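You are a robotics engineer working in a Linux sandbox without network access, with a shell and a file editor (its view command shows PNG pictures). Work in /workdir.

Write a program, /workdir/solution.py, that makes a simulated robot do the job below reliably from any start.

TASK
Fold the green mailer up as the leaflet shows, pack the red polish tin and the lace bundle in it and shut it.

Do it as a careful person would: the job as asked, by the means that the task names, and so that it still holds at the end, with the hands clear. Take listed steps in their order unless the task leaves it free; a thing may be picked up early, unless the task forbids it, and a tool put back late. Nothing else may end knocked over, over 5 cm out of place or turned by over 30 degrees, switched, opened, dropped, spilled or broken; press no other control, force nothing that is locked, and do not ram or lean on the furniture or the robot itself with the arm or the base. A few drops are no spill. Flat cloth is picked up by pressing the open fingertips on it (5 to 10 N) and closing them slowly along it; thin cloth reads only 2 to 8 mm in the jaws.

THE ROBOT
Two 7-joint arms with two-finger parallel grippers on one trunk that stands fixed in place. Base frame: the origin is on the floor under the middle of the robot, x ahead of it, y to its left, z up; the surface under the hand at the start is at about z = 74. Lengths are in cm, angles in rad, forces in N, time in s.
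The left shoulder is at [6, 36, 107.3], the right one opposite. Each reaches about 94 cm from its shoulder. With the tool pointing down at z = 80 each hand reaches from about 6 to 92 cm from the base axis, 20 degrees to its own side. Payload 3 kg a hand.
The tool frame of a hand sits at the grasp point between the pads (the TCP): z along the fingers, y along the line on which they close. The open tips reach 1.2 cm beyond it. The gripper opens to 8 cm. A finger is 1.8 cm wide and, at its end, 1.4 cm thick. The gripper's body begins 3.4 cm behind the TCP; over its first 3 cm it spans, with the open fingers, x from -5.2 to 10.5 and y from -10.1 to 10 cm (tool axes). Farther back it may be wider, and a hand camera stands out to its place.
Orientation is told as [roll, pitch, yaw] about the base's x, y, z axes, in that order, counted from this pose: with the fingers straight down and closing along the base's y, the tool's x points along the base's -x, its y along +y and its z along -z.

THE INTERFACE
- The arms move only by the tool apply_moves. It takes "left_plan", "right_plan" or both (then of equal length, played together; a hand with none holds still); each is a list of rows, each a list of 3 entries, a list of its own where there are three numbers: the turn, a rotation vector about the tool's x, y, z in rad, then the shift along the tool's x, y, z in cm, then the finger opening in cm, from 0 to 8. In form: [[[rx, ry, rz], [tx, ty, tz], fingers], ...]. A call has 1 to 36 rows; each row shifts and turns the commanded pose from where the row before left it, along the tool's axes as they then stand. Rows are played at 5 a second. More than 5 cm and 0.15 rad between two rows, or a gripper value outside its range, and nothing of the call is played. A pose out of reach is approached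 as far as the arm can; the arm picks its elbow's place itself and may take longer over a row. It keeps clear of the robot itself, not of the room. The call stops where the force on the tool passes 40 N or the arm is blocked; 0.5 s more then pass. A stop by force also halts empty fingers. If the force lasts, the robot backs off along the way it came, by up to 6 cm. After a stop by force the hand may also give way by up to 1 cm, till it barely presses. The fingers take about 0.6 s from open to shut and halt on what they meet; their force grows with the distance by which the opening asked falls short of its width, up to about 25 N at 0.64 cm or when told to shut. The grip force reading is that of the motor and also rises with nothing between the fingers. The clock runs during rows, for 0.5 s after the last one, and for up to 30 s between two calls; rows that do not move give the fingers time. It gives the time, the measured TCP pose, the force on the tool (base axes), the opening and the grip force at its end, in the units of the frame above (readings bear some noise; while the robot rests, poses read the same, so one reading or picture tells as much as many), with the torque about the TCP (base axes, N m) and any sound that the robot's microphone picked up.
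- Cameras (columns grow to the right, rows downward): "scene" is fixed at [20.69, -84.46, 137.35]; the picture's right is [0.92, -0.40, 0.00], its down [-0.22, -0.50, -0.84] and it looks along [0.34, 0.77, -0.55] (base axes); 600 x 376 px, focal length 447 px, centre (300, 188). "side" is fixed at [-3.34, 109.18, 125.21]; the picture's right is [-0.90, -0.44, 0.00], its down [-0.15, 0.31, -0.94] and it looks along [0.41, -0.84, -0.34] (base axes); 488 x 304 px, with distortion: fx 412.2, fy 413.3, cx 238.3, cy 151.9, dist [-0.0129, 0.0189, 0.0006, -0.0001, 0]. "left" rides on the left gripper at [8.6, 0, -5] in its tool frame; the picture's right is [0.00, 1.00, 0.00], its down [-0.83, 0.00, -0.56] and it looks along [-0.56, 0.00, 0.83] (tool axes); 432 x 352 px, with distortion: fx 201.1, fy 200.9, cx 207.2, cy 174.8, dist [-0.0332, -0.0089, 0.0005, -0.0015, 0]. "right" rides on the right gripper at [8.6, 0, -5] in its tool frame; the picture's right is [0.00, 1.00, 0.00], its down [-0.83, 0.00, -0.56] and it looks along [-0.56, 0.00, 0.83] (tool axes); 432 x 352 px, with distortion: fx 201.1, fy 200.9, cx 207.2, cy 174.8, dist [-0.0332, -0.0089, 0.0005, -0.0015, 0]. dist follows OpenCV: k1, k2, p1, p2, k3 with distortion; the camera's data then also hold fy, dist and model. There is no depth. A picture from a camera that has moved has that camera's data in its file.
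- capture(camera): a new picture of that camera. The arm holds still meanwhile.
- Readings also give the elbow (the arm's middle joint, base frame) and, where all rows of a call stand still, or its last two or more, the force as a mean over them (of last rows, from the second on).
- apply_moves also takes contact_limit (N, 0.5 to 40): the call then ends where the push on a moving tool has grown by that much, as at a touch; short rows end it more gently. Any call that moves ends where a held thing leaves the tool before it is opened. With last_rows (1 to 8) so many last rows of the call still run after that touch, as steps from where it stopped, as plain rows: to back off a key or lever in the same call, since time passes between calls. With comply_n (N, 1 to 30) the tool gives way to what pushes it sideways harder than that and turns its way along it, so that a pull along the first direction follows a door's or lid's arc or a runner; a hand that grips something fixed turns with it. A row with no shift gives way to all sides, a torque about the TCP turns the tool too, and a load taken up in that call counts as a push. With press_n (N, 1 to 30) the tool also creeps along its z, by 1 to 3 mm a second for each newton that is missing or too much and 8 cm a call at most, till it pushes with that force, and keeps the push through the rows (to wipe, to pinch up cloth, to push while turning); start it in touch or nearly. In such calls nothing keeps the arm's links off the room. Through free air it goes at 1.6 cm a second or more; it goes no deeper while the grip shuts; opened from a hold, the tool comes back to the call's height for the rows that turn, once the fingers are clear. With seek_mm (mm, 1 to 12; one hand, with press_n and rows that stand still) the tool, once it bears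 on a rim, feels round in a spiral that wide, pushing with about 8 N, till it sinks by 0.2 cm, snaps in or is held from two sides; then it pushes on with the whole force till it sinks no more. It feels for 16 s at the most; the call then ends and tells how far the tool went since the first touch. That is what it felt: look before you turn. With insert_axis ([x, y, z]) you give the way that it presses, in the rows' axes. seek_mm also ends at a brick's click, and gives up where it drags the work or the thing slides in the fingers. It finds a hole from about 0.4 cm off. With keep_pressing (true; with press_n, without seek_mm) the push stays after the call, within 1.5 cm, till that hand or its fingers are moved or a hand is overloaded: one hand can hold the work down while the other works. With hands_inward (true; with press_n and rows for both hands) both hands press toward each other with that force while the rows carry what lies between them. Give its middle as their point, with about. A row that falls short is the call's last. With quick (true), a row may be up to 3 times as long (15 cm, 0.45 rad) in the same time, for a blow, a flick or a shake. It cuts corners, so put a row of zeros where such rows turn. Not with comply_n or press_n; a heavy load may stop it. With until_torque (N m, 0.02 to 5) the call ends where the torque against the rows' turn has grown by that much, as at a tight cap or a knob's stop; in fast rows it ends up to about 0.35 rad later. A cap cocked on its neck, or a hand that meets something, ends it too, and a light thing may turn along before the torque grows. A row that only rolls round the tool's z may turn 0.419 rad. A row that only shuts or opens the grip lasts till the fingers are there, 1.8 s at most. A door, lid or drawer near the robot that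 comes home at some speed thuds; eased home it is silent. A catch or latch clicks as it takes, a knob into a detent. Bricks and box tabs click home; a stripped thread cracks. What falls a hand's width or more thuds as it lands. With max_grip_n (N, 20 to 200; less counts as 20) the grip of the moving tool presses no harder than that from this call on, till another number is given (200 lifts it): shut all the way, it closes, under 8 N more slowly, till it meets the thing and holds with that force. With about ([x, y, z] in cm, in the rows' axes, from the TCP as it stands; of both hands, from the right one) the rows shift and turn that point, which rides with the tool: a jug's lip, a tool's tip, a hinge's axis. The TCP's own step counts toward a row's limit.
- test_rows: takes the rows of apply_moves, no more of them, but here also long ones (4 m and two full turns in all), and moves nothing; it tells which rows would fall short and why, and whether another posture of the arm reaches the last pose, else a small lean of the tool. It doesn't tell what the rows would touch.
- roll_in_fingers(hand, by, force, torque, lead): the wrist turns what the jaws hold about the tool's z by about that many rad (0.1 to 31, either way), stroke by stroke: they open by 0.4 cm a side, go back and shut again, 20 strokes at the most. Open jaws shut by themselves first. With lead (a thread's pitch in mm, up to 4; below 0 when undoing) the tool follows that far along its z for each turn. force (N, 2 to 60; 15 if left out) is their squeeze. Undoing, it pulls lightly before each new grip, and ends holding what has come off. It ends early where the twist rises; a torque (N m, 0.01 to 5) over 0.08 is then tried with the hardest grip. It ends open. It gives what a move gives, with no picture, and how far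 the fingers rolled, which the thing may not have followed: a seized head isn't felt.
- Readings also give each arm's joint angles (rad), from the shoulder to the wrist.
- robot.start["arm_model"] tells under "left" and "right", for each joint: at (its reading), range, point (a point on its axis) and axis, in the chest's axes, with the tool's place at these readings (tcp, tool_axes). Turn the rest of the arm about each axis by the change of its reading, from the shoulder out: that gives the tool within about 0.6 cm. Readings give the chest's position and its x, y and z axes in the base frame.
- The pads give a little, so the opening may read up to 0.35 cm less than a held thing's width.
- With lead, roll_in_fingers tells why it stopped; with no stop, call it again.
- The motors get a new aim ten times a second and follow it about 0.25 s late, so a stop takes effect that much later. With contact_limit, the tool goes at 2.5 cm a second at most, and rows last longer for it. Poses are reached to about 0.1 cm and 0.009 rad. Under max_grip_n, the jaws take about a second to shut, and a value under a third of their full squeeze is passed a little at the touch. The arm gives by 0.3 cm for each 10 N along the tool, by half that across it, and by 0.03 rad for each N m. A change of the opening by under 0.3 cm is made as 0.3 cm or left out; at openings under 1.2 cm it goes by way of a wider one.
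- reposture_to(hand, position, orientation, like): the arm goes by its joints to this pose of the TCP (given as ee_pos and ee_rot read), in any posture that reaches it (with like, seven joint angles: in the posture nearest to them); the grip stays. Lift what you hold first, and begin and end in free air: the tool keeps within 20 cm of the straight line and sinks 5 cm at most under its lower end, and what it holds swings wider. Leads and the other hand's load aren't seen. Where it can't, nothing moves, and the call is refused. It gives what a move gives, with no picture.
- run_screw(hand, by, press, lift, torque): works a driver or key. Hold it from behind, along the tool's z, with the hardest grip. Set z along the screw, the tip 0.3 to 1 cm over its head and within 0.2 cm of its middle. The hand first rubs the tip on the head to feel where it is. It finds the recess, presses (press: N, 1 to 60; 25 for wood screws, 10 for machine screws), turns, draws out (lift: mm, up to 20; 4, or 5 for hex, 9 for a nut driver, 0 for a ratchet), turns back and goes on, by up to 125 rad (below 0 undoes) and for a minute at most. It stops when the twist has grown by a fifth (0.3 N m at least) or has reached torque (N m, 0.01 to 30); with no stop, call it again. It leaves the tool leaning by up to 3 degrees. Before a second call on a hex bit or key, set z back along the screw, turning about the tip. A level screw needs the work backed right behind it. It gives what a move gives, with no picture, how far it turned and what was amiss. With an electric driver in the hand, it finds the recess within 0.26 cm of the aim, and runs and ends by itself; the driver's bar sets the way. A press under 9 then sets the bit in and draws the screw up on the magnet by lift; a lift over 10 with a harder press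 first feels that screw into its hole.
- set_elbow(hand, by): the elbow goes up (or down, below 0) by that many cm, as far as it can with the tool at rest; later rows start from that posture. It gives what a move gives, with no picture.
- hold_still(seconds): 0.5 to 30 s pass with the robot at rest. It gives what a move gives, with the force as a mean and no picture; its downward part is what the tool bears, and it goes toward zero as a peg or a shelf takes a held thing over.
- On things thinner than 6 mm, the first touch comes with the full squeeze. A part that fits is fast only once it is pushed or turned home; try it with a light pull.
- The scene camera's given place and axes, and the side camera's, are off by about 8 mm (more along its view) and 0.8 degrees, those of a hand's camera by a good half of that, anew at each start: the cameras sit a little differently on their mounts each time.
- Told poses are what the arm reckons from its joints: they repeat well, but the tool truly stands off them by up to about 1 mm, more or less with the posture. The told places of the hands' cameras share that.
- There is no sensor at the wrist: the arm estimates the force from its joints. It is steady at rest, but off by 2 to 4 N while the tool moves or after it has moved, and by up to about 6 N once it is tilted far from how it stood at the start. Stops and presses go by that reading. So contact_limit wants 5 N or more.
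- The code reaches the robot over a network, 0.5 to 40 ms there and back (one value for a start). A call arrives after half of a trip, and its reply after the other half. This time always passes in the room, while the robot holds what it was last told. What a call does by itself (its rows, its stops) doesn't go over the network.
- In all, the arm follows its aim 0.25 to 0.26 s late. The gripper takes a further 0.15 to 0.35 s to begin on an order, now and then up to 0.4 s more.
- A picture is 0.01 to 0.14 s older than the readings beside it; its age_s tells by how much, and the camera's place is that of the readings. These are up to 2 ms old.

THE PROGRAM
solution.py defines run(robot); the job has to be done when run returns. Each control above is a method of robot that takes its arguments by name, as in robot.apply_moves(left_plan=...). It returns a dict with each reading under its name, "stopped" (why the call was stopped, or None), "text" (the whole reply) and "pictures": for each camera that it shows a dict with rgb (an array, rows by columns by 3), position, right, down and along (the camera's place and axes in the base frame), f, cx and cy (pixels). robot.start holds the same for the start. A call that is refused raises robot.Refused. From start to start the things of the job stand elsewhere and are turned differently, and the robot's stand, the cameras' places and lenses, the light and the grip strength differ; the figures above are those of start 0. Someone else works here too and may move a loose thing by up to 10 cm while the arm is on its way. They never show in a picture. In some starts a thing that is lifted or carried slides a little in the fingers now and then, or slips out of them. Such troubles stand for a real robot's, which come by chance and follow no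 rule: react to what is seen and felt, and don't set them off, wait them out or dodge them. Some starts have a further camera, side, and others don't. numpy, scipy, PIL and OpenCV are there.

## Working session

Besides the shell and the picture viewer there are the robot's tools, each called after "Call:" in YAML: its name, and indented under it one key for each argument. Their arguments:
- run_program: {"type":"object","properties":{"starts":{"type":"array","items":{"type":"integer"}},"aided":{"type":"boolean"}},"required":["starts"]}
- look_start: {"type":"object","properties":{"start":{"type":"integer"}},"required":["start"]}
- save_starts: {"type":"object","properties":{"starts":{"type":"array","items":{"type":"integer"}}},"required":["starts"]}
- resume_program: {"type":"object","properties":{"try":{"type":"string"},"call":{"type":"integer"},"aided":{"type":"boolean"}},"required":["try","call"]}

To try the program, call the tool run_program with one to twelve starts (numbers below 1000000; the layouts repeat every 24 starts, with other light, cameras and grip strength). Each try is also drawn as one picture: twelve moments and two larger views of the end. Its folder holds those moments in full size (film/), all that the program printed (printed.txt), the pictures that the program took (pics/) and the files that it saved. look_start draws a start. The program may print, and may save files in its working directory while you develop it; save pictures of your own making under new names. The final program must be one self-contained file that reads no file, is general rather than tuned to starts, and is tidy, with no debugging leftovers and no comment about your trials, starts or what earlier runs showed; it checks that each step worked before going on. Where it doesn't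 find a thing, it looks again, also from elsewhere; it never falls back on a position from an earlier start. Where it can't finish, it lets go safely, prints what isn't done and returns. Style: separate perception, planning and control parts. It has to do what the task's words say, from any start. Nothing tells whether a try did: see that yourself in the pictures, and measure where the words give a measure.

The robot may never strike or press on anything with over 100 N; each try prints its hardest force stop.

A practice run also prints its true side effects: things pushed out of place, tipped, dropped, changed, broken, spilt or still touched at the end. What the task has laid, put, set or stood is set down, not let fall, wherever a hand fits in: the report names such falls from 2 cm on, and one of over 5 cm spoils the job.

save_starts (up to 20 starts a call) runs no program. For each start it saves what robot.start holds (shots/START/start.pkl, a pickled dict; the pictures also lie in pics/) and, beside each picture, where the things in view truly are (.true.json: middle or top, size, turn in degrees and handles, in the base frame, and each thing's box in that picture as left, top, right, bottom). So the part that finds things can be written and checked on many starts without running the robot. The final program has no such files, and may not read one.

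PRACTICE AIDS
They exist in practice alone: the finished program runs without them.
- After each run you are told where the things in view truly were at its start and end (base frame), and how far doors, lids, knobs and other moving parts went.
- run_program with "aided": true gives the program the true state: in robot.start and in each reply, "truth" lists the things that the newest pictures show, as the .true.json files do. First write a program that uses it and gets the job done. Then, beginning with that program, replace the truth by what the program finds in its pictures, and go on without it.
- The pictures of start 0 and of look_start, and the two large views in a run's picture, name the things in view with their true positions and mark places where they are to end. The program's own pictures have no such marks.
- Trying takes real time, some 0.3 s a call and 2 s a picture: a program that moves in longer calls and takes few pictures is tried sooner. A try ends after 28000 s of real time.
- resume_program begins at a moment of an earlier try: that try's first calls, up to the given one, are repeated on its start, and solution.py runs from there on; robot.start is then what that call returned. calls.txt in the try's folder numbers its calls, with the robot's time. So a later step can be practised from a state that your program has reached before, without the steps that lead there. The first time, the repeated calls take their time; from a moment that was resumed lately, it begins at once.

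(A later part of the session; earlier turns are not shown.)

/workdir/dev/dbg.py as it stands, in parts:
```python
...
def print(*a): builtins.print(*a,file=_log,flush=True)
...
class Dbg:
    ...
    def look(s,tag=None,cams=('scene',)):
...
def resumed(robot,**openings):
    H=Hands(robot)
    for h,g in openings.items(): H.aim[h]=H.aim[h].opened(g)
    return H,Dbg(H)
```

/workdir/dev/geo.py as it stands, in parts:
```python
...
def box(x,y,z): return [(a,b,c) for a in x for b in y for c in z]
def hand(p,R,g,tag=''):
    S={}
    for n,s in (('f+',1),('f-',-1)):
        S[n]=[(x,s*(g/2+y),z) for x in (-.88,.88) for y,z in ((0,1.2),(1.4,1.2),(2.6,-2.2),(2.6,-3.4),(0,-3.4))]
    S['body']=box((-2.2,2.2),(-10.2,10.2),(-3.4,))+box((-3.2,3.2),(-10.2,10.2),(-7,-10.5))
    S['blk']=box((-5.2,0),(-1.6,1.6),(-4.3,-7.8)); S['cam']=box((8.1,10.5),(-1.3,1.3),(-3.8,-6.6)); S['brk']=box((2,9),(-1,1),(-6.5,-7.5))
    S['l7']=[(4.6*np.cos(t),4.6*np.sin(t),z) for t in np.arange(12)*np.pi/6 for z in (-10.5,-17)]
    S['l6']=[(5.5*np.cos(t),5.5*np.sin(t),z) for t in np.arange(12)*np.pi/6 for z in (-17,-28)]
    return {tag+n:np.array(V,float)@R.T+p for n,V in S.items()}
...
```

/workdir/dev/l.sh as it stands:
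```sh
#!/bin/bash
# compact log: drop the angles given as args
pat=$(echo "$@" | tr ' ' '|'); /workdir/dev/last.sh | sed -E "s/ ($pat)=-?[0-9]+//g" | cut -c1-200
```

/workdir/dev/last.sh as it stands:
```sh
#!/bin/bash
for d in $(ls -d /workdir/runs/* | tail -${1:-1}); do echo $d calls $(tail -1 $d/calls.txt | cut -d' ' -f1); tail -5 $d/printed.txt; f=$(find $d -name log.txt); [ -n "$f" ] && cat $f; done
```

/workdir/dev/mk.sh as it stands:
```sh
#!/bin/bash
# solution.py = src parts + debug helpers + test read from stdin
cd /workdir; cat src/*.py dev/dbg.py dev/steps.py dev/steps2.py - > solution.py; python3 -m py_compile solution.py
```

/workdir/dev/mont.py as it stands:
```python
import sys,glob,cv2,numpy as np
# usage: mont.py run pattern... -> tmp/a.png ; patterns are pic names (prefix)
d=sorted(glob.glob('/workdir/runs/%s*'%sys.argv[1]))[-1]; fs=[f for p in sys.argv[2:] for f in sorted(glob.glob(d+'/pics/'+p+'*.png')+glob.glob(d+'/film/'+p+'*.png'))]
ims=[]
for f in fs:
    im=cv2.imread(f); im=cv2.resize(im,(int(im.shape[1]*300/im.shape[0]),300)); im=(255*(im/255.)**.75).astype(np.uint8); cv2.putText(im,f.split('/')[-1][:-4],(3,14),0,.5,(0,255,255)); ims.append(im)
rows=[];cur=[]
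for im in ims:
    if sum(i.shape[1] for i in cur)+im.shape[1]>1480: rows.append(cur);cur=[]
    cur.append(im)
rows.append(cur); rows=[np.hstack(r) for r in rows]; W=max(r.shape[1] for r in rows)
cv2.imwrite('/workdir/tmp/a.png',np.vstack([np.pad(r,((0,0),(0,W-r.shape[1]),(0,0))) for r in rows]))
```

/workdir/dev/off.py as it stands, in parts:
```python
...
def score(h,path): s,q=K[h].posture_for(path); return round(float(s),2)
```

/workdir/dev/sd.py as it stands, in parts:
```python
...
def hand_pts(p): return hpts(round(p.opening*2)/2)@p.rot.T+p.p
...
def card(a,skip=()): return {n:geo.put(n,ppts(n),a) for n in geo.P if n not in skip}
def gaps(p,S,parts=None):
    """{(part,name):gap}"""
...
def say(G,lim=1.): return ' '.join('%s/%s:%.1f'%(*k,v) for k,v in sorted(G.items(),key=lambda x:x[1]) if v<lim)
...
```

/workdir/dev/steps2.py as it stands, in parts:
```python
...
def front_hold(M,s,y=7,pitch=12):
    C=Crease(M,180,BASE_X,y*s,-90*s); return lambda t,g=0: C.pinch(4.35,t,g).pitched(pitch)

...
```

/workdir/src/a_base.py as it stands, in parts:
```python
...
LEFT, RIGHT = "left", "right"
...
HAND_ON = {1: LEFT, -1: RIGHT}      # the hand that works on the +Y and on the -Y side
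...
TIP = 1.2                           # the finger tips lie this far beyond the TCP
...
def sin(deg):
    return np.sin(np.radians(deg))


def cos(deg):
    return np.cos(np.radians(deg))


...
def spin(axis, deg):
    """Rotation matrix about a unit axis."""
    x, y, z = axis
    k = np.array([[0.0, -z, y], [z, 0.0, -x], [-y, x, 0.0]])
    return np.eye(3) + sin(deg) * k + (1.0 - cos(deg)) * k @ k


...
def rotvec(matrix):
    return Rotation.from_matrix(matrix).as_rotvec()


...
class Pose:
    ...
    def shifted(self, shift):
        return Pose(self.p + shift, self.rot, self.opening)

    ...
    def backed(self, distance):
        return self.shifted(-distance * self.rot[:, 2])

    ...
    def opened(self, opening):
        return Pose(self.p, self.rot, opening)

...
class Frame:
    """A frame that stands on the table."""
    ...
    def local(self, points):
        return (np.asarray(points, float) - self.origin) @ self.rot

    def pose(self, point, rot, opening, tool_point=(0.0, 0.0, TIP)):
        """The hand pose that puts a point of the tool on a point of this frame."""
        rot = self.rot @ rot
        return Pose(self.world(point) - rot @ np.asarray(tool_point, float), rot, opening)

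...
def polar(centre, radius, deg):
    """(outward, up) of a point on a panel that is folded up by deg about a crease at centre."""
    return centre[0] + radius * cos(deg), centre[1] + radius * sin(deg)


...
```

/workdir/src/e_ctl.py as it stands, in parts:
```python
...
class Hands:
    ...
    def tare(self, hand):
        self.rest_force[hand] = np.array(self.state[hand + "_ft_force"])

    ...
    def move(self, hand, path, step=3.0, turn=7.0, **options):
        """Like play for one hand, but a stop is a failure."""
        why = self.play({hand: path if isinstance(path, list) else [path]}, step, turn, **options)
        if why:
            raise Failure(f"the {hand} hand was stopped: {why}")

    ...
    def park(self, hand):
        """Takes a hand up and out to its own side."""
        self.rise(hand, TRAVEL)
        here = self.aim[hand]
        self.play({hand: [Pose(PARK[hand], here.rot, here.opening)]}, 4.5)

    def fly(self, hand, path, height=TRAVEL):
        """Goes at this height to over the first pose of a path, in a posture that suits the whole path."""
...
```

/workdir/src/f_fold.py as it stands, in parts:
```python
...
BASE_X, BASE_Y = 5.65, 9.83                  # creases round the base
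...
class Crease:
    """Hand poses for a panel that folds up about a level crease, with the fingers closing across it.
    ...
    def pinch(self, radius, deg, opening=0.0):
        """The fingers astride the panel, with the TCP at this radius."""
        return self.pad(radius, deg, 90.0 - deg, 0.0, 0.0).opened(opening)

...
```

```bash
cd /workdir
cat dev/off.py; cat tmp/t.py | head -30; cat >> dev/steps2.py <<'E'

class Plane:
    def __init__(self, box, origin, out, up, camera):
        self.box,self.origin,self.out,self.up=box,np.array(origin,float),np.array(out,float),np.array(up,float)
        self.axis=np.cross(self.up,self.out); x=self.axis*np.sign(self.axis@camera)
        self.rot=np.c_[x,np.cross(-self.up,x),-self.up]; self.side=np.sign(self.rot[:,1]@self.out)
    def at(self,point,roll,opening=8.,reach=TIP,pitch=0):
        rot=spin(self.axis,roll)@self.rot@spin((0,1,0),-pitch)
        return self.box.pose(self.origin+point[0]*self.out+point[1]*self.up,rot,opening,(0,self.side*opening/2,reach))
    def near(self,point,roll,g,pitch=0): return self.at((point[0]+g*cos(roll),point[1]-g*sin(roll)),roll,g,TIP,pitch)
    def span(self,near,far,pitch=0):
        o,z=far[0]-near[0],near[1]-far[1]; return self.at(far,np.degrees(np.arctan2(z,o)),np.hypot(o,z),TIP,pitch)
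def skin(r,d,centre=(0,0),off=.15): return polar(polar(centre,r,90+d),off,d)

def flap_pinch(M,s,pitch=80,y=7.2,r=4.3):
    P=Plane(M,(BASE_X,y*s,6.45),(1,0,0),(0,0,1),(0,-s,0))
    return lambda L,f,g=0: P.at(polar(polar((0,0),10.97,90+L),r,90+L+f),-L-f,0,0,-pitch).opened(g)
def wing_paths(M,s,z=12.6,pitch=15,top=160):
    P=Plane(M,(BASE_X,8.72*s,z),(1,0,0),(0,s,0),(0,0,1))
    push=[P.near((3,4),40,0,pitch)]+[P.near(skin(r,d,(-lid,0)),ro,0,pitch) for d,r,lid,ro in ((0,4,0,40),(20,4,1,40),(40,3.8,1.3,35),(60,3.5,1.1,25),(80,3.2,.6,15))]
    n=skin(3.2,85,(-.3,0))
    wide=[P.near(n,15,g,pitch) for g in (2,4,6,6,6)]+[P.span(n,(1.5,-1.2),pitch)]
    sq=[P.span(skin(r,d),(.2,w),pitch) for d,r,w in ((100,3.2,-1.6),(115,3.2,-2),(130,3.2,-2.5),(145,3.2,-2.9),(top,3.2,-3.1))]
    return push,wide,sq
def corner(M,y,cam):
    P=Plane(M,(BASE_X,y,6.45),(1,0,0),(0,0,1),(0,cam,0))
    def f(L,f,b,a,gap=0):
        K=polar((0,0),10.97,90+L); return P.span(skin(b,L+f,K),skin(10.97-a,L,(0,0),.15+gap))
    return P,f
E
cat > tmp/t.py <<'E'
exec(open('/workdir/dev/sd.py').read())
for x0,y0 in ((52,10),(52,0),(46,0),(58,0),(52,-10)):
  M=Frame((x0,y0,74),0)
  for s in (1,-1):
    h=HAND_ON[s]; out=[]
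    for pitch in (80,65):
        F=flap_pinch(M,s,pitch); out.append(score(h,[F(0,0,4).backed(5)]+[F(0,f) for f in (0,30,60,90,115)]))
    a,b,c=wing_paths(M,s); out.append(score(h,a+b+c))
    for cam in (1,-1):
        P,f=corner(M,0,cam); out.append(score(h,[f(5,60,3,.3,1),f(25,85,3.3,2.5),f(55,110,3.5,4.5)]))
    print(x0,y0,h,np.round(out,2))
A=dict(fw=90,bw=90,**{s+k:90 for s in 'lr' for k in('fe','be','ow','wt','iw')})
hold=front_hold(O,-1)(90)
F=flap_pinch(O,-1)
for f in (0,30,60,90,105,115): print(f,say(gaps(F(0,f),dict(card(dict(A,tf=f),('tf',)),H=hand_pts(hold)))))
a,b,c=wing_paths(O,-1)
for p,d in zip(a+b[-2:]+c,(0,0,20,40,60,80,85,85,100,115,130,145,160)): print(d,round(p.opening,1),say(gaps(p,dict(card(dict(A,tf=55,rlw=d)),H=hand_pts(hold)))))
E
python3 tmp/t.py
```

```text
import pickle,sys,glob
for _f in sorted(glob.glob('/workdir/src/*.py')): exec(open(_f).read())
np.set_printoptions(precision=2,suppress=True,linewidth=160)
st=pickle.load(open('/workdir/shots/13/start.pkl','rb'))
K={h:Kinematics(st,h) for h in OTHER}
def score(h,path): s,q=K[h].posture_for(path); return round(float(s),2)
exec(open('/workdir/dev/sd.py').read()); exec(open('/workdir/dev/steps.py').read()); exec(open('/workdir/dev/steps2.py').read())
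s=1; A=front_hold(O,s)(90); a=dict(fw=90,bw=85,lid=2,lbe=78,lfe=80,rbe=-15)
def chk(p,a,skip=()): return say(gaps(p,dict(card(a,skip),H=hand_pts(A))),1)
for x in (-1.5,0):
  for t in (100,108,114): print(x,t,chk(knee(O,s,x).pinch(4.3,t),dict(a,liw=t),('liw',)))
print(chk(lift_pose(Side(O,s,-1.5),88,100),dict(a,low=88,liw=12),('liw',)))Traceback (most recent call last):
  File "/workdir/tmp/t.py", line 7, in <module>
    F=flap_pinch(M,s,pitch); out.append(score(h,[F(0,0,4).backed(5)]+[F(0,f) for f in (0,30,60,90,115)]))
      ^^^^^^^^^^
NameError: name 'flap_pinch' is not defined
```

```bash
cd /workdir; echo "exec(open('/workdir/dev/steps.py').read()); exec(open('/workdir/dev/steps2.py').read())" >> dev/sd.py; python3 tmp/t.py
```

```text
52 10 left [ 0.89  0.75  0.74  0.4  -0.02]
52 10 right [ 0.71  0.61  0.78 -0.02  0.68]
52 0 left [ 0.82  0.62  0.62  0.55 -0.03]
52 0 right [ 0.82  0.62  0.62 -0.03  0.55]
46 0 left [ 0.7   0.66  0.63  0.45 -0.01]
46 0 right [ 0.7   0.66  0.63 -0.02  0.45]
58 0 left [ 0.75  0.7   0.62  0.65 -0.01]
58 0 right [ 0.75  0.7   0.63 -0.01  0.65]
52 -10 left [ 0.71  0.61  0.78  0.68 -0.02]
52 -10 right [ 0.89  0.75  0.74 -0.02  0.4 ]
0 
30 blk/rlw:1.0
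60 blk/rlw:0.5
90 blk/rlw:0.0 body/row:0.6 body/rwt:0.6 body/riw:0.8
105 blk/rlw:-0.1 body/rlw:0.0 body/row:0.2 body/rwt:0.2 body/rbe:0.5 body/riw:0.8
115 body/rlw:-1.3 blk/rlw:-0.2 body/row:0.2 body/rwt:0.2 body/rbe:0.5 body/riw:0.8 body/bw:0.9
0 0.0 
0 0.0 f-/rlw:-0.9 f+/rlw:0.2
20 0.0 f-/rlw:-0.6 f+/rlw:-0.6
40 0.0 f+/rlw:-0.7 f-/rlw:-0.6
60 0.0 f-/rlw:-0.6 f+/rlw:-0.5
80 0.0 f+/rlw:-0.2 f-/rlw:-0.1
85 6.0 f-/rlw:0.0
85 5.2 f-/rlw:-0.1 f+/lid:0.9
100 3.6 f-/rlw:-0.0 f+/lid:0.1 f+/rlw:0.5
115 3.3 f-/rlw:-0.0 f+/lid:0.2 f+/rlw:0.6
130 2.8 f-/rlw:-0.0 f+/lid:0.1 f+/rlw:0.6
145 2.2 f+/lid:-0.1 f-/rlw:-0.0 f+/rlw:0.4 body/rlw:0.8 body/lid:0.8
160 1.4 f-/rlw:-0.0 f+/lid:0.1 f+/rlw:0.4 body/rlw:0.6 body/lid:0.6 f-/lid:0.8
```

```bash
cd /workdir; cat >> dev/steps2.py <<'E'
def flap(H,D,s,top=112):
    M=D.look('flap'); me=HAND_ON[s]; F=flap_pinch(M,s); L=D.a['bw']-90+D.a['lid']; cams=('scene',me)
    P=[F(L,0,4).backed(6)]+[F(0,f) for f in (0,30,60,90,top)]
    H.fly(me,P); H.move(me,P[0]); H.tare(me); H.move(me,F(L,0,4),1.5); D.look('astride',cams); H.move(me,[F(L,0,1.5)]*3+[F(L,0)]*4); D.look('pinched')
    for fs in ((8,16,24,32),(40,48,56,64),(72,80,88),(96,104,top)): H.move(me,[F(0,f) for f in fs],1,8); D.look(fs[-1],cams)
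    H.move(me,[F(0,f) for f in range(top-8,50,-8)]); p=H.aim[me].opened(4); H.move(me,[p]*3+[p.backed(9)]); D.look('free',cams)
def wing(H,D,s,top=160):
    M=D.look('wing'); me=HAND_ON[s]; cams=('scene',me); a,b,c=wing_paths(M,s,top=top)
    H.fly(me,a+b+c); H.move(me,a[0]); H.tare(me)
    H.move(me,a[1:4],.7); D.look('push',cams); H.move(me,a[4:],.7); D.look('push',cams); H.move(me,b,.7); D.look('wide',cams)
    for p in c: H.move(me,[p]*2,.5); D.look('sq')
    H.move(me,c[-2::-1]+[b[-1]],.7); H.move(me,b[-1].backed(6)); D.look('free',cams)
E
dev/mk.sh <<'E'
@guarded
def run(robot):
    H,D=resumed(robot,left=0,right=3)
    flap(H,D,-1); wing(H,D,-1)
E
```

```text
(no output)
```

Call:
resume_program:
  try: "067_start13"
  call: 507
  aided: true

```text
start 13: the program ran to its end; ended at 478 s after 21 calls; force stops 1, the hardest at 43 N; side effects: wm box front is still touched; wm box flap is still touched; wm box left roll is still touched; picture: runs/068_start13/film.png
truly, at the start (base frame, cm): green mailer middle [51.3, 9.3, 74.1], turned -83.0 degrees; red polish tin middle [58.0, 37.8, 75.0], turned -47.0 degrees; green mailer inside top [51.7, 9.4, 74.3], turned -83.0 degrees; lace bundle middle [46.5, -24.9, 74.8], turned -71.0 degrees; green mailer right back ear middle [61.3, -1.5, 74.1], turned to 0.0 degrees (shut 90.0, open 0.0); green mailer right inner wall middle [53.7, -10.4, 74.1], turned to 0.0 degrees (shut 90.0, open 0.0); green mailer right wall top middle [53.3, -7.0, 74.1], turned to 0.0 degrees (shut 90.0, open 0.0); green mailer right lid wing middle [70.0, 0.5, 74.1], turned to 0.0 degrees (shut 90.0, open 0.0); green mailer right outer wall middle [52.8, -3.6, 74.1], turned to -0.0 degrees (shut 90.0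, open 0.0); green mailer left inner wall middle [48.8, 29.1, 74.1], turned to 0.0 degrees (shut 90.0, open 0.0); green mailer left wall top middle [49.2, 25.7, 74.1], turned to 0.0 degrees (shut 90.0, open 0.0); green mailer left back ear middle [58.4, 22.3, 74.1], turned to 0.0 degrees (shut 90.0, open 0.0); green mailer left outer wall middle [49.7, 22.2, 74.1], turned to -0.0 degrees (shut 90.0, open 0.0); leaflet middle [84.8, -32.5, 87.3], turned -77.0 degrees; green mailer left lid wing middle [67.3, 22.4, 74.1], turned to 0.0 degrees (shut 90.0, open 0.0); green mailer right front ear middle [44.1, -3.6, 74.1], turned to -0.0 degrees (shut 90.0, open 0.0)
truly, at the end (base frame, cm): green mailer middle [52.0, 10.2, 74.4], turned -89.0 degrees; lace bundle middle [46.5, -24.9, 74.8], turned -71.0 degrees; green mailer left inner wall middle [51.9, 19.3, 77.7], turned to 91.1 degrees (shut 90.0, open 0.0); green mailer left outer wall middle [51.8, 20.0, 77.6], turned to 89.6 degrees (shut 90.0, open 0.0); green mailer left wall top middle [51.8, 19.6, 80.8], turned to 88.2 degrees (shut 90.0, open 0.0); green mailer front wall middle [46.4, 10.1, 77.4], turned to 91.1 degrees (shut 90.0, open 0.0); green mailer tuck flap middle [55.2, 10.0, 91.9], turned to 87.4 degrees (shut 90.0, open 0.0); green mailer right lid wing middle [58.1, -0.9, 86.2], turned to -1.3 degrees (shut 90.0, open 0.0); green mailer left back ear middle [55.1, 19.7, 77.6], turned to 89.5 degrees (shut 90.0, open 0.0); green mailer lid middle [57.9, 10.1, 86.3], turned to -1.0 degrees (shut 90.0, open 0.0); green mailer right wall top middle [52.0, 0.6, 80.6], turned to 88.8 degrees (shut 90.0, open 0.0); green mailer back wall middle [57.7, 10.2, 77.6], turned to 88.5 degrees (shut 90.0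, open 0.0); green mailer right inner wall middle [52.1, 1.0, 77.5], turned to 90.5 degrees (shut 90.0, open 0.0); green mailer left lid wing middle [57.8, 21.1, 86.4], turned to -1.0 degrees (shut 90.0, open 0.0); green mailer right outer wall middle [52.1, 0.3, 77.4], turned to 89.6 degrees (shut 90.0, open 0.0)
truly, parts that move: green mailer right back ear turns from 90 (shut) to 0 (open) degrees: 0 at the start, 0 to 0 on the way, 0 at the end; green mailer right inner wall turns from 90 (shut) to 0 (open) degrees: 0 at the start, 0 to 133 on the way, 90.5 at the end; green mailer right wall top turns from 90 (shut) to 0 (open) degrees: 0 at the start, 0 to 90 on the way, 88.8 at the end; green mailer right lid wing turns from 90 (shut) to 0 (open) degrees: 0 at the start, -1.3 to 0.5 on the way, -1.3 at the end; green mailer right outer wall turns from 90 (shut) to 0 (open) degrees: -0 at the start, -0 to 90.5 on the way, 89.6 at the end; green mailer left inner wall turns from 90 (shut) to 0 (open) degrees: 0 at the start, 0 to 91.1 on the way, 91.1 at the end; green mailer left wall top turns from 90 (shut) to 0 (open) degrees: 0 at the start, 0 to 88.3 on the way, 88.2 at the end; green mailer left back ear turns from 90 (shut) to 0 (open) degrees: 0 at the start, 0 to 89.5 on the way, 89.5 at the end
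```

```bash
cd /workdir; dev/l.sh fw lbe lfe liw low lwt rbe rfe riw row rwt
```

```text
/workdir/runs/068_start13 calls 528
flap | bw=89 | 51.9 10.0 z74.2 yaw0 tilt0 | L[-1  2  1]/0.29 R[-1  0 -2]/2.95 t458
   fly right 0.77 -0.00 [-0.56 -0.13  0.2   2.44  1.22  1.72  0.76]
astride | bw=89 | 51.9 10.0 z74.2 yaw0 tilt0 | L[2 0 0]/0.29 R[ 0 -1 -1]/3.96 t471
pinched | bw=89 | 51.9 10.0 z74.2 yaw0 tilt0 | L[2 1 0]/0.29 R[ 0 -1 -1]/0.29 t474
32 | bw=89 lid=3 tf=28 | 52.0 10.0 z74.2 yaw0 tilt0 | L[3 1 0]/0.29 R[0 1 1]/0.32 t475
64 | bw=89 lid=2 tf=62 | 52.0 10.0 z74.2 yaw0 tilt0 | L[ 3  0 -1]/0.29 R[0 0 1]/0.29 t476
88 | bw=89 tf=76 | 52.0 10.0 z74.1 yaw0 tilt0 | L[3 1 1]/0.29 R[ 4 -2 23]/0.61 t477
n
    try: f(robot)
         ~^^^^^^^
  File "solution.py", line 809, in run
    flap(H,D,-1); wing(H,D,-1)
    ~~~~^^^^^^^^
  File "solution.py", line 798, in flap
    for fs in ((8,16,24,32),(40,48,56,64),(72,80,88),(96,104,top)): H.move(me,[F(0,f) for f in fs],1,8); D.look(fs[-1],cams)
                                                                    ~~~~~~^^^^^^^^^^^^^^^^^^^^^^^^^^^^^
  File "solution.py", line 285, in move
    raise Failure(f"the {hand} hand was stopped: {why}")
<run_path>.Failure: the right hand was stopped: stopped in row 3 (right hand): the force on the tool passed its limit at 43 N (the readings are from after the stop); the commanded pose is now the meas
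```

```bash
cd /workdir; ls runs/068_start13/pics | tr '\n' ' '; python3 dev/mont.py 068 $(ls runs/068_start13/pics | grep png | tail -4 | cut -c1-3)
```

```text
561_scene.json 561_scene.png 562_scene.json 562_scene.png 569_scene.json 569_scene.png 570_right.json 570_right.png 572_scene.json 572_scene.png 574_scene.json 574_scene.png 575_right.json 575_right.png 577_scene.json 577_scene.png 578_right.json 578_right.png 580_scene.json 580_scene.png 581_right.json 581_right.png 
```

View /workdir/tmp/a.png

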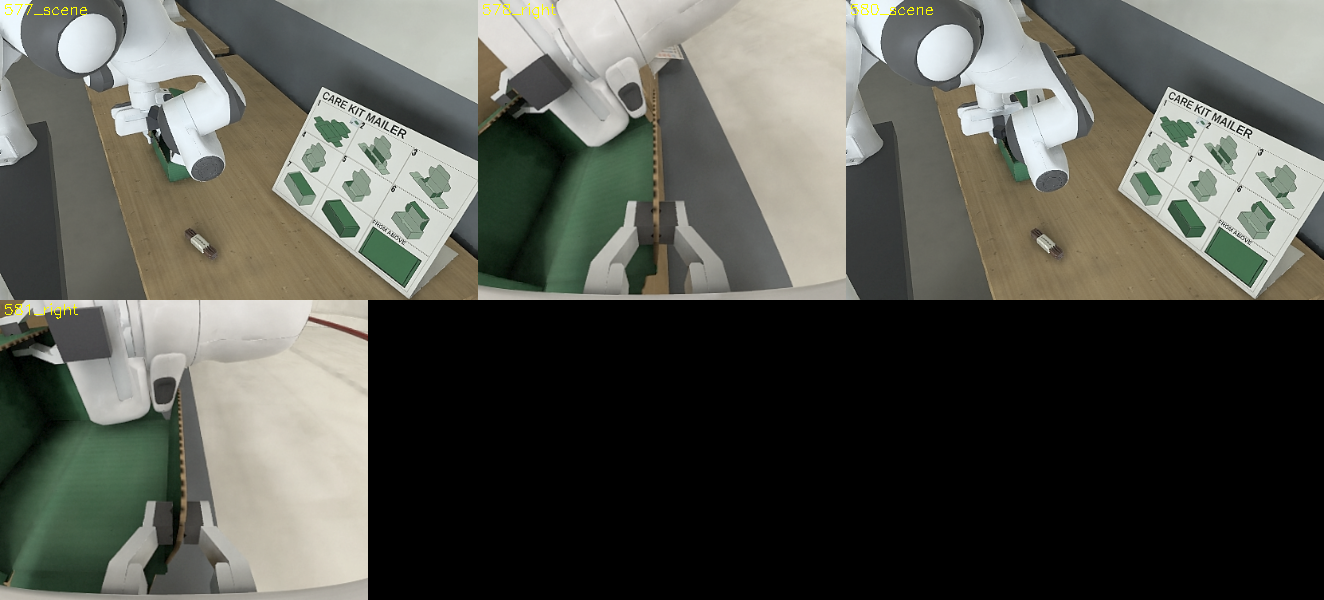

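```bash
cd /workdir; sed -i 's/def flap_pinch(M,s,pitch=80,y=7.2,r=4.3)/def flap_pinch(M,s,pitch=71,y=7.6,r=4.5)/' dev/steps2.py; cat > tmp/t.py <<'E'
exec(open('/workdir/dev/sd.py').read())
A=dict(fw=90,bw=90,**{s+k:90 for s in 'lr' for k in('fe','be','ow','wt','iw')})
hold=front_hold(O,-1)(90)
F=flap_pinch(O,-1)
for f in (0,30,60,90,100,112): print(f,F(0,f).p,say(gaps(F(0,f),dict(card(dict(A,tf=f),('tf',)),H=hand_pts(hold))),1.5))
E
python3 tmp/t.py; dev/mk.sh <<'E'
@guarded
def run(robot):
    H,D=resumed(robot,left=0,right=3)
    flap(H,D,-1); wing(H,D,-1)
E
```

```text
0 [ 5.65 -7.6  21.92] 
30 [ 3.4  -7.6  21.32] 
60 [ 1.75 -7.6  19.67] blk/rlw:1.5
90 [ 1.15 -7.6  17.42] body/row:0.6 body/rwt:0.6 body/riw:0.7 blk/rlw:0.7 body/rfe:1.0
100 [ 1.22 -7.6  16.64] body/rwt:0.1 body/row:0.1 blk/rlw:0.4 body/riw:0.7 body/rbe:0.9 body/rfe:0.9
112 [ 1.48 -7.6  15.73] body/rlw:-0.1 body/row:0.1 body/rwt:0.1 blk/rlw:0.1 body/rbe:0.4 body/riw:0.7 body/bw:1.4
```

Call:
resume_program:
  try: "067_start13"
  call: 507
  aided: true

```text
start 13: the program ran to its end; ended at 477 s after 21 calls; force stops 1, the hardest at 45 N; side effects: wm box front is still touched; wm box flap is still touched; wm box left roll is still touched; picture: runs/069_start13/film.png
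truly, at the start (base frame, cm): green mailer middle [51.3, 9.3, 74.1], turned -83.0 degrees; red polish tin middle [58.0, 37.8, 75.0], turned -47.0 degrees; green mailer inside top [51.7, 9.4, 74.3], turned -83.0 degrees; lace bundle middle [46.5, -24.9, 74.8], turned -71.0 degrees; green mailer right back ear middle [61.3, -1.5, 74.1], turned to 0.0 degrees (shut 90.0, open 0.0); green mailer right inner wall middle [53.7, -10.4, 74.1], turned to 0.0 degrees (shut 90.0, open 0.0); green mailer right wall top middle [53.3, -7.0, 74.1], turned to 0.0 degrees (shut 90.0, open 0.0); green mailer right lid wing middle [70.0, 0.5, 74.1], turned to 0.0 degrees (shut 90.0, open 0.0); green mailer right outer wall middle [52.8, -3.6, 74.1], turned to -0.0 degrees (shut 90.0, open 0.0); green mailer left inner wall middle [48.8, 29.1, 74.1], turned to 0.0 degrees (shut 90.0, open 0.0); green mailer left wall top middle [49.2, 25.7, 74.1], turned to 0.0 degrees (shut 90.0, open 0.0); green mailer left back ear middle [58.4, 22.3, 74.1], turned to 0.0 degrees (shut 90.0, open 0.0); green mailer left outer wall middle [49.7, 22.2, 74.1], turned to -0.0 degrees (shut 90.0, open 0.0); leaflet middle [84.8, -32.5, 87.3], turned -77.0 degrees; green mailer left lid wing middle [67.3, 22.4, 74.1], turned to 0.0 degrees (shut 90.0, open 0.0); green mailer right front ear middle [44.1, -3.6, 74.1], turned to -0.0 degrees (shut 90.0, open 0.0)
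truly, at the end (base frame, cm): green mailer middle [51.9, 10.1, 74.3], turned -89.0 degrees; lace bundle middle [46.5, -24.9, 74.8], turned -71.0 degrees; green mailer left inner wall middle [51.8, 19.2, 77.7], turned to 91.1 degrees (shut 90.0, open 0.0); green mailer left outer wall middle [51.8, 19.9, 77.7], turned to 89.5 degrees (shut 90.0, open 0.0); green mailer left wall top middle [51.8, 19.6, 80.8], turned to 88.2 degrees (shut 90.0, open 0.0); green mailer front wall middle [46.3, 10.0, 77.4], turned to 90.9 degrees (shut 90.0, open 0.0); green mailer tuck flap middle [55.3, 9.9, 91.8], turned to 87.9 degrees (shut 90.0, open 0.0); green mailer right lid wing middle [58.0, -1.0, 86.0], turned to 0.5 degrees (shut 90.0, open 0.0); green mailer left back ear middle [55.0, 19.6, 77.6], turned to 89.5 degrees (shut 90.0, open 0.0); green mailer lid middle [57.9, 10.0, 86.2], turned to -1.2 degrees (shut 90.0, open 0.0); green mailer right wall top middle [52.0, 0.5, 80.5], turned to 88.8 degrees (shut 90.0, open 0.0); green mailer back wall middle [57.6, 10.2, 77.6], turned to 88.6 degrees (shut 90.0, open 0.0); green mailer right inner wall middle [52.0, 0.9, 77.4], turned to 90.5 degrees (shut 90.0, open 0.0); green mailer right outer wall middle [52.0, 0.2, 77.4], turned to 89.6 degrees (shut 90.0, open 0.0); green mailer left lid wing middle [57.8, 21.0, 86.4], turned to -1.0 degrees (shut 90.0, open 0.0)
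truly, parts that move: green mailer right back ear turns from 90 (shut) to 0 (open) degrees: 0 at the start, 0 to 0 on the way, 0 at the end; green mailer right inner wall turns from 90 (shut) to 0 (open) degrees: 0 at the start, 0 to 90.5 on the way, 90.5 at the end; green mailer right wall top turns from 90 (shut) to 0 (open) degrees: 0 at the start, 0 to 88.9 on the way, 88.8 at the end; green mailer right lid wing turns from 90 (shut) to 0 (open) degrees: 0 at the start, 0 to 0.5 on the way, 0.5 at the end; green mailer right outer wall turns from 90 (shut) to 0 (open) degrees: -0 at the start, -0 to 89.6 on the way, 89.6 at the end; green mailer left inner wall turns from 90 (shut) to 0 (open) degrees: 0 at the start, 0 to 91.1 on the way, 91.1 at the end; green mailer left wall top turns from 90 (shut) to 0 (open) degrees: 0 at the start, 0 to 88.3 on the way, 88.2 at the end; green mailer left back ear turns from 90 (shut) to 0 (open) degrees: 0 at the start, 0 to 89.5 on the way, 89.5 at the end
```

```bash
cd /workdir; dev/l.sh fw lbe lfe liw low lwt rbe rfe riw row rwt
```

```text
/workdir/runs/069_start13 calls 528
flap | bw=89 | 51.9 10.0 z74.2 yaw0 tilt0 | L[-1  2  1]/0.29 R[-1  0 -2]/2.95 t458
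   fly right 0.63 -0.11 [-0.53 -0.2   0.2   2.44  1.14  1.63  0.82]
astride | bw=89 | 51.9 10.0 z74.2 yaw0 tilt0 | L[ 1  2 -1]/0.29 R[ 0  1 -1]/3.96 t470
pinched | bw=89 | 51.9 9.9 z74.2 yaw0 tilt0 | L[ 1  2 -1]/0.29 R[0 1 0]/0.25 t472
32 | bw=89 lid=3 tf=28 | 52.0 10.0 z74.2 yaw0 tilt0 | L[ 2  2 -1]/0.29 R[-2  2  1]/0.25 t474
64 | bw=89 lid=2 tf=62 | 52.0 10.0 z74.2 yaw0 tilt0 | L[2 1 0]/0.29 R[-1  2  3]/0.25 t475
88 | bw=89 tf=77 | 52.0 10.0 z74.2 yaw0 tilt0 | L[ 3  2 -2]/0.29 R[ 3  0 23]/0.58 t476
n
    try: f(robot)
         ~^^^^^^^
  File "solution.py", line 809, in run
    flap(H,D,-1); wing(H,D,-1)
    ~~~~^^^^^^^^
  File "solution.py", line 798, in flap
    for fs in ((8,16,24,32),(40,48,56,64),(72,80,88),(96,104,top)): H.move(me,[F(0,f) for f in fs],1,8); D.look(fs[-1],cams)
                                                                    ~~~~~~^^^^^^^^^^^^^^^^^^^^^^^^^^^^^
  File "solution.py", line 285, in move
    raise Failure(f"the {hand} hand was stopped: {why}")
<run_path>.Failure: the right hand was stopped: stopped in row 3 (right hand): the force on the tool passed its limit at 45 N (the readings are from after the stop); the commanded pose is now the meas
```

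```bash
cd /workdir; cat > tmp/t.py <<'E'
exec(open('/workdir/dev/sd.py').read())
import glob
f=glob.glob('/workdir/runs/069*/**/states.txt',recursive=True)[0]
for l in open(f):
    d=eval(l); M=Frame(d['o'],d['yaw']); p,R,g=d['right']; R=M.rot.T@np.array(R)
    F=flap_pinch(O,-1)
    try: c=F(0,float(d['tag'])); print(d['tag'],M.local(p),c.p,np.degrees(rotvec(R@c.rot.T)),d['a']['tf'])
    except ValueError: pass
E
python3 tmp/t.py; tail -8 runs/069_start13/calls.txt; ls runs/069_start13/film; python3 - <<'E'
import cv2,glob
im=cv2.imread('/workdir/runs/069_start13/film.png'); print(im.shape); cv2.imwrite('/workdir/tmp/a.png',im[im.shape[0]*1//2:])
E
```

```text
32 [ 3.08 -7.6  21.26] [ 3.27 -7.6  21.24] [ 0.11  0.38 -0.29] 28.5
64 [ 1.5  -7.61 19.42] [ 1.61 -7.6  19.39] [ 0.07  0.07 -0.36] 61.7
88 [ 1.45 -7.57 18.4 ] [ 1.15 -7.6  17.58] [ 0.49  0.25 -0.38] 76.8
521 473.9 s capture
522 475.2 s apply_moves
523 475.2 s capture
524 475.2 s capture
525 476.3 s apply_moves
526 476.3 s capture
527 476.3 s capture
528 477.4 s apply_moves
00_458s.png
01_458s.png
02_458s.png
03_458s.png
04_470s.png
05_473s.png
06_473s.png
07_474s.png
08_475s.png
09_476s.png
10_476s.png
11_477s.png
(1000, 1280, 3)
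```

View /workdir/tmp/a.png

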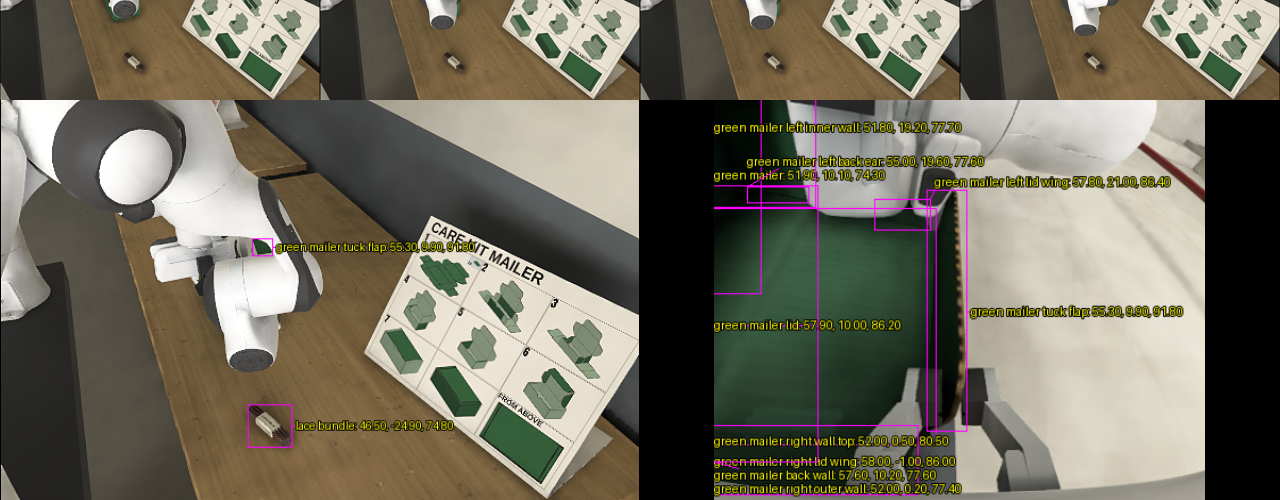

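```bash
cd /workdir; python3 - <<'E'
import re
s=open('dev/geo.py').read()
s=s.replace("    S['l7']=","    S['knob']=box((-2,2),(0,9.5),(-12.3,-15.5))\n    S['l7']=")
open('dev/geo.py','w').write(s)
E
cat >> dev/steps2.py <<'E'
def let_go(H,me,back=None):
    p=H.aim[me].opened(3); H.move(me,[p]*3+[p.backed(4.2)]+([p.backed(4.2).shifted(back)] if back is not None else []),1.5); H.park(me)
def take_front2(H,D,s,y=3,pitch=0):
    M=D.look('take'); ot=HAND_ON[-s]; F=front_hold(M,s,y,pitch); t=90; pre=F(t,3).backed(4.5)
    H.fly(ot,[pre.shifted(M.rot@(-3,0,0)),F(t)]); H.move(ot,[pre.shifted(M.rot@(-3,0,0)),pre]); H.tare(ot); H.move(ot,F(t,3),1.5); H.move(ot,[F(t,1.5)]*3+[F(t)]*4); return D.look('front held')
E
dev/mk.sh <<'E'
@guarded
def run(robot):
    H,D=resumed(robot,left=0,right=3)
    wing(H,D,-1); H.park(RIGHT); let_go(H,LEFT); take_front2(H,D,1); flap(H,D,1,108); wing(H,D,1)
E
```

```text
(no output)
```

Call:
resume_program:
  try: "067_start13"
  call: 507
  aided: true

```text
start 13: the program ran to its end; ended at 524 s after 62 calls; force stops 1, the hardest at 45 N; side effects: wm box front is still touched; wm box flap is still touched; picture: runs/070_start13/film.png
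truly, at the start (base frame, cm): green mailer middle [51.3, 9.3, 74.1], turned -83.0 degrees; red polish tin middle [58.0, 37.8, 75.0], turned -47.0 degrees; green mailer inside top [51.7, 9.4, 74.3], turned -83.0 degrees; lace bundle middle [46.5, -24.9, 74.8], turned -71.0 degrees; green mailer right back ear middle [61.3, -1.5, 74.1], turned to 0.0 degrees (shut 90.0, open 0.0); green mailer right inner wall middle [53.7, -10.4, 74.1], turned to 0.0 degrees (shut 90.0, open 0.0); green mailer right wall top middle [53.3, -7.0, 74.1], turned to 0.0 degrees (shut 90.0, open 0.0); green mailer right lid wing middle [70.0, 0.5, 74.1], turned to 0.0 degrees (shut 90.0, open 0.0); green mailer right outer wall middle [52.8, -3.6, 74.1], turned to -0.0 degrees (shut 90.0, open 0.0); green mailer left inner wall middle [48.8, 29.1, 74.1], turned to 0.0 degrees (shut 90.0, open 0.0); green mailer left wall top middle [49.2, 25.7, 74.1], turned to 0.0 degrees (shut 90.0, open 0.0); green mailer left back ear middle [58.4, 22.3, 74.1], turned to 0.0 degrees (shut 90.0, open 0.0); green mailer left outer wall middle [49.7, 22.2, 74.1], turned to -0.0 degrees (shut 90.0, open 0.0); leaflet middle [84.8, -32.5, 87.3], turned -77.0 degrees; green mailer left lid wing middle [67.3, 22.4, 74.1], turned to 0.0 degrees (shut 90.0, open 0.0); green mailer right front ear middle [44.1, -3.6, 74.1], turned to -0.0 degrees (shut 90.0, open 0.0)
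truly, at the end (base frame, cm): green mailer middle [52.2, 9.8, 74.4], turned -91.0 degrees; green mailer inside top [52.6, 9.8, 74.5], turned -91.0 degrees; lace bundle middle [46.5, -24.9, 74.8], turned -71.0 degrees; green mailer front wall middle [46.5, 9.9, 77.4], turned to 90.9 degrees (shut 90.0, open 0.0); green mailer right front ear middle [48.9, 0.4, 77.4], turned to 89.5 degrees (shut 90.0, open 0.0); green mailer tuck flap middle [55.5, 9.9, 91.9], turned to 88.6 degrees (shut 90.0, open 0.0); green mailer left lid wing middle [58.3, 20.9, 86.1], turned to -0.9 degrees (shut 90.0, open 0.0); green mailer right outer wall middle [52.0, 0.0, 77.7], turned to 89.6 degrees (shut 90.0, open 0.0); green mailer right wall top middle [51.9, 0.4, 80.8], turned to 88.8 degrees (shut 90.0, open 0.0); green mailer lid middle [58.1, 9.8, 86.2], turned to -1.4 degrees (shut 90.0, open 0.0); green mailer left wall top middle [52.2, 19.4, 80.6], turned to 88.2 degrees (shut 90.0, open 0.0); green mailer back wall middle [57.9, 9.7, 77.6], turned to 88.6 degrees (shut 90.0, open 0.0); green mailer left front ear middle [49.2, 19.4, 77.2], turned to 89.5 degrees (shut 90.0, open 0.0); green mailer left inner wall middle [52.3, 19.0, 77.5], turned to 91.1 degrees (shut 90.0, open 0.0); green mailer left outer wall middle [52.3, 19.7, 77.4], turned to 89.6 degrees (shut 90.0, open 0.0); green mailer left back ear middle [55.5, 19.3, 77.4], turned to 89.5 degrees (shut 90.0, open 0.0)
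truly, parts that move: green mailer right back ear turns from 90 (shut) to 0 (open) degrees: 0 at the start, 0 to 0 on the way, 0 at the end; green mailer right inner wall turns from 90 (shut) to 0 (open) degrees: 0 at the start, 0 to 90.5 on the way, 90.5 at the end; green mailer right wall top turns from 90 (shut) to 0 (open) degrees: 0 at the start, 0 to 88.9 on the way, 88.8 at the end; green mailer right lid wing turns from 90 (shut) to 0 (open) degrees: 0 at the start, 0 to 76.7 on the way, 29 at the end; green mailer right outer wall turns from 90 (shut) to 0 (open) degrees: -0 at the start, -0 to 89.6 on the way, 89.6 at the end; green mailer left inner wall turns from 90 (shut) to 0 (open) degrees: 0 at the start, 0 to 91.1 on the way, 91.1 at the end; green mailer left wall top turns from 90 (shut) to 0 (open) degrees: 0 at the start, 0 to 88.3 on the way, 88.2 at the end; green mailer left back ear turns from 90 (shut) to 0 (open) degrees: 0 at the start, 0 to 89.5 on the way, 89.5 at the end
```

```bash
cd /workdir; dev/l.sh fw lbe lfe liw low lwt rbe rfe riw row rwt
```

```text
/workdir/runs/070_start13 calls 569
wing | bw=89 | 51.9 10.0 z74.2 yaw0 tilt0 | L[-1  2  1]/0.29 R[-1  0 -2]/2.95 t458
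   fly right 0.76 0.23 [-0.41  0.2   0.2   1.96  0.73  2.07  0.65]
push | bw=91 lid=7 rlw=40 | 51.8 9.8 z74.5 yaw-1 tilt2 | L[-1  2  0]/0.29 R[ 1 -1 -1]/0.00 t472
push | bw=91 lid=2 rlw=77 | 52.0 10.0 z74.4 yaw1 tilt1 | L[-1  5  0]/0.29 R[-1 -3 -1]/0.00 t474
wide | bw=89 rlw=39 | 52.0 9.9 z74.4 yaw0 tilt1 | L[0 2 0]/0.29 R[-1  0  1]/5.26 t477
sq | bw=90 rlw=35 | 52.1 10.0 z74.4 yaw1 tilt2 | L[0 4 0]/0.29 R[-1 -3  0]/3.74 t478
sq | bw=90 rlw=42 | 52.2 10.2 z74.5 yaw2 tilt2 | L[0 6 1]/0.32 R[ 0 -5  1]/3.56 t479
sq | bw=91 rlw=46 | 52.4 10.4 z74.5 yaw4 tilt2 | L[-1  8  1]/0.32 R[ 2 -8  3]/3.42 t480
sq | bw=91 rlw=48 | 52.6 10.6 z74.5 yaw5 tilt2 | L[-3  8  2]/0.40 R[ 1 -9  4]/3.38 t481
sq | bw=91 rlw=54 | 52.7 10.8 z74.5 yaw6 tilt2 | L[-2  9  3]/0.40 R[ 2 -8  4]/3.35 t482
free | bw=90 rlw=29 | 51.9 9.9 z74.5 yaw0 tilt2 | L[0 2 3]/0.29 R[-1  0  0]/5.26 t485
take | rlw=29 | 52.0 10.0 z74.1 yaw0 tilt0 | L[0 1 0]/2.99 R[-2 -1  0]/5.26 t494
   fly right 0.74 0.46 [-1.53  1.16  2.08  2.32 -0.93  1.63 -0.65]
front held | bw=90 rlw=29 | 52.1 9.9 z74.2 yaw0 tilt0 | L[ 1  1 -2]/2.99 R[ 1  0 -1]/0.29 t507
flap | bw=90 rlw=29 | 52.1 9.9 z74.2 yaw0 tilt0 | L[ 1  1 -2]/2.99 R[ 1  0 -1]/0.29 t507
   fly left 0.73 -0.00 [-1.27  0.    0.7   2.26  0.94  1.77  0.72]
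astride | bw=90 rlw=29 | 52.1 9.9 z74.2 yaw0 tilt0 | L[-1  0  0]/4.00 R[ 1  0 -1]/0.29 t516
pinched | bw=90 rlw=29 | 52.1 9.9 z74.2 yaw0 tilt0 | L[-1  0  0]/0.25 R[ 1  0 -1]/0.29 t519
32 | bw=89 rlw=29 tf=30 | 52.1 9.9 z74.2 yaw-1 tilt0 | L[-3 -2  3]/0.25 R[ 4  0 -2]/0.29 t521
64 | bw=89 rlw=29 tf=63 | 52.1 10.0 z74.2 yaw0 tilt0 | L[-3 -1  2]/0.25 R[ 3  0 -1]/0.29 t522
88 | bw=89 rlw=29 tf=79 | 52.1 9.9 z74.2 yaw-1 tilt0 | L[ 2  0 25]/0.54 R[ 2 -1 -1]/0.29 t523
ont2(H,D,1); flap(H,D,1,108); wing(H,D,1)
                                                                     ~~~~^^^^^^^^^^^
  File "solution.py", line 798, in flap
    for fs in ((8,16,24,32),(40,48,56,64),(72,80,88),(96,104,top)): H.move(me,[F(0,f) for f in fs],1,8); D.look(fs[-1],cams)
                                                                    ~~~~~~^^^^^^^^^^^^^^^^^^^^^^^^^^^^^
  File "solution.py", line 285, in move
    raise Failure(f"the {hand} hand was stopped: {why}")
<run_path>.Failure: the left hand was stopped: stopped in row 3 (left hand): the force on the tool passed its limit at 45 N (the readings are from after the stop); the commanded pose is now the measur
```

```bash
cd /workdir; ls runs/070_start13/pics | grep png | tr '\n' ' '; python3 dev/mont.py 070 $(ls runs/070_start13/pics | grep -E "(right|left).png" | cut -c1-3)
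```

```text
562_scene.png 563_scene.png 570_scene.png 571_right.png 573_scene.png 574_right.png 576_scene.png 577_right.png 579_scene.png 581_scene.png 583_scene.png 585_scene.png 587_scene.png 590_scene.png 591_right.png 597_scene.png 604_scene.png 605_scene.png 611_scene.png 612_left.png 614_scene.png 616_scene.png 617_left.png 619_scene.png 620_left.png 622_scene.png 623_left.png 
```

View /workdir/tmp/a.png

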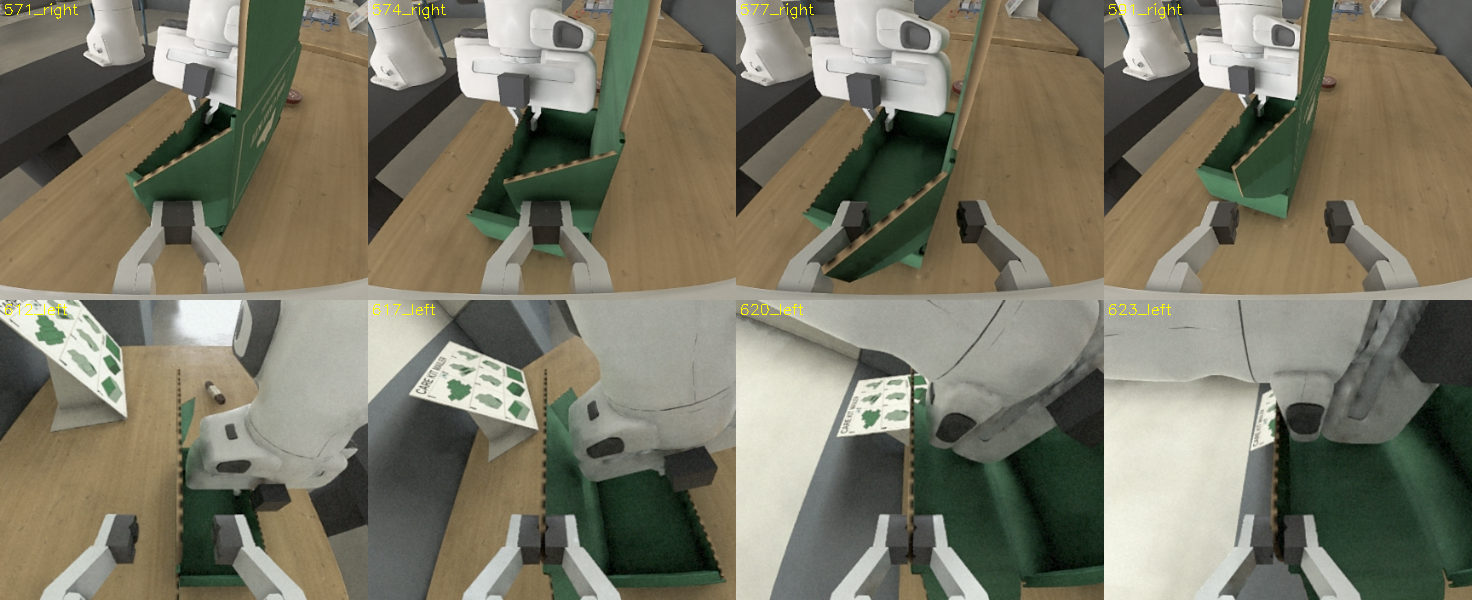

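```bash
cd /workdir; python3 - <<'E'
s=open('dev/steps2.py').read()
a=s.index('    push=[P.near((3,4)'); b=s.index('    return push,wide,sq')
s=s[:a]+'''    push=[P.near((3,4),40,0,pitch)]+[P.near(skin(r,d,(-lid,0)),ro,0,pitch) for d,r,lid,ro in ((0,4,0,40),(20,3.8,.3,40),(40,3.4,.5,35),(60,2.8,.4,22),(78,2.3,.2,8))]
    n=skin(2.3,80)
    wide=[P.near(n,6,g,pitch) for g in (.5,1,1.5,2,2.5,3,3.5,4,4.5,5,5,5)]+[P.span(n,(2,-1),pitch),P.span(skin(2.5,88),(.9,-1.4),pitch)]
    sq=[P.span(skin(r,d),(.2,w),pitch) for d,r,w in ((100,2.7,-1.6),(115,2.9,-2),(130,3.1,-2.5),(145,3.2,-2.9),(top,3.2,-3.1))]
'''+s[b:]
s=s.replace("F=front_hold(M,s,y,pitch); t=90;","C=Crease(M,180,BASE_X,y*s,90*s); F=lambda t,g=0: C.pinch(4.35,t,g); t=90;").replace('def take_front2(H,D,s,y=3','def take_front2(H,D,s,y=3.7').replace('pitch=71,y=7.6,r=4.5','pitch=76,y=7.4,r=4.4')
open('dev/steps2.py','w').write(s)
E
dev/mk.sh <<'E'
@guarded
def run(robot):
    H,D=resumed(robot,left=0,right=3)
    wing(H,D,-1); H.park(RIGHT); let_go(H,LEFT); take_front2(H,D,1); flap(H,D,1,108); wing(H,D,1)
E
```

```text
(no output)
```

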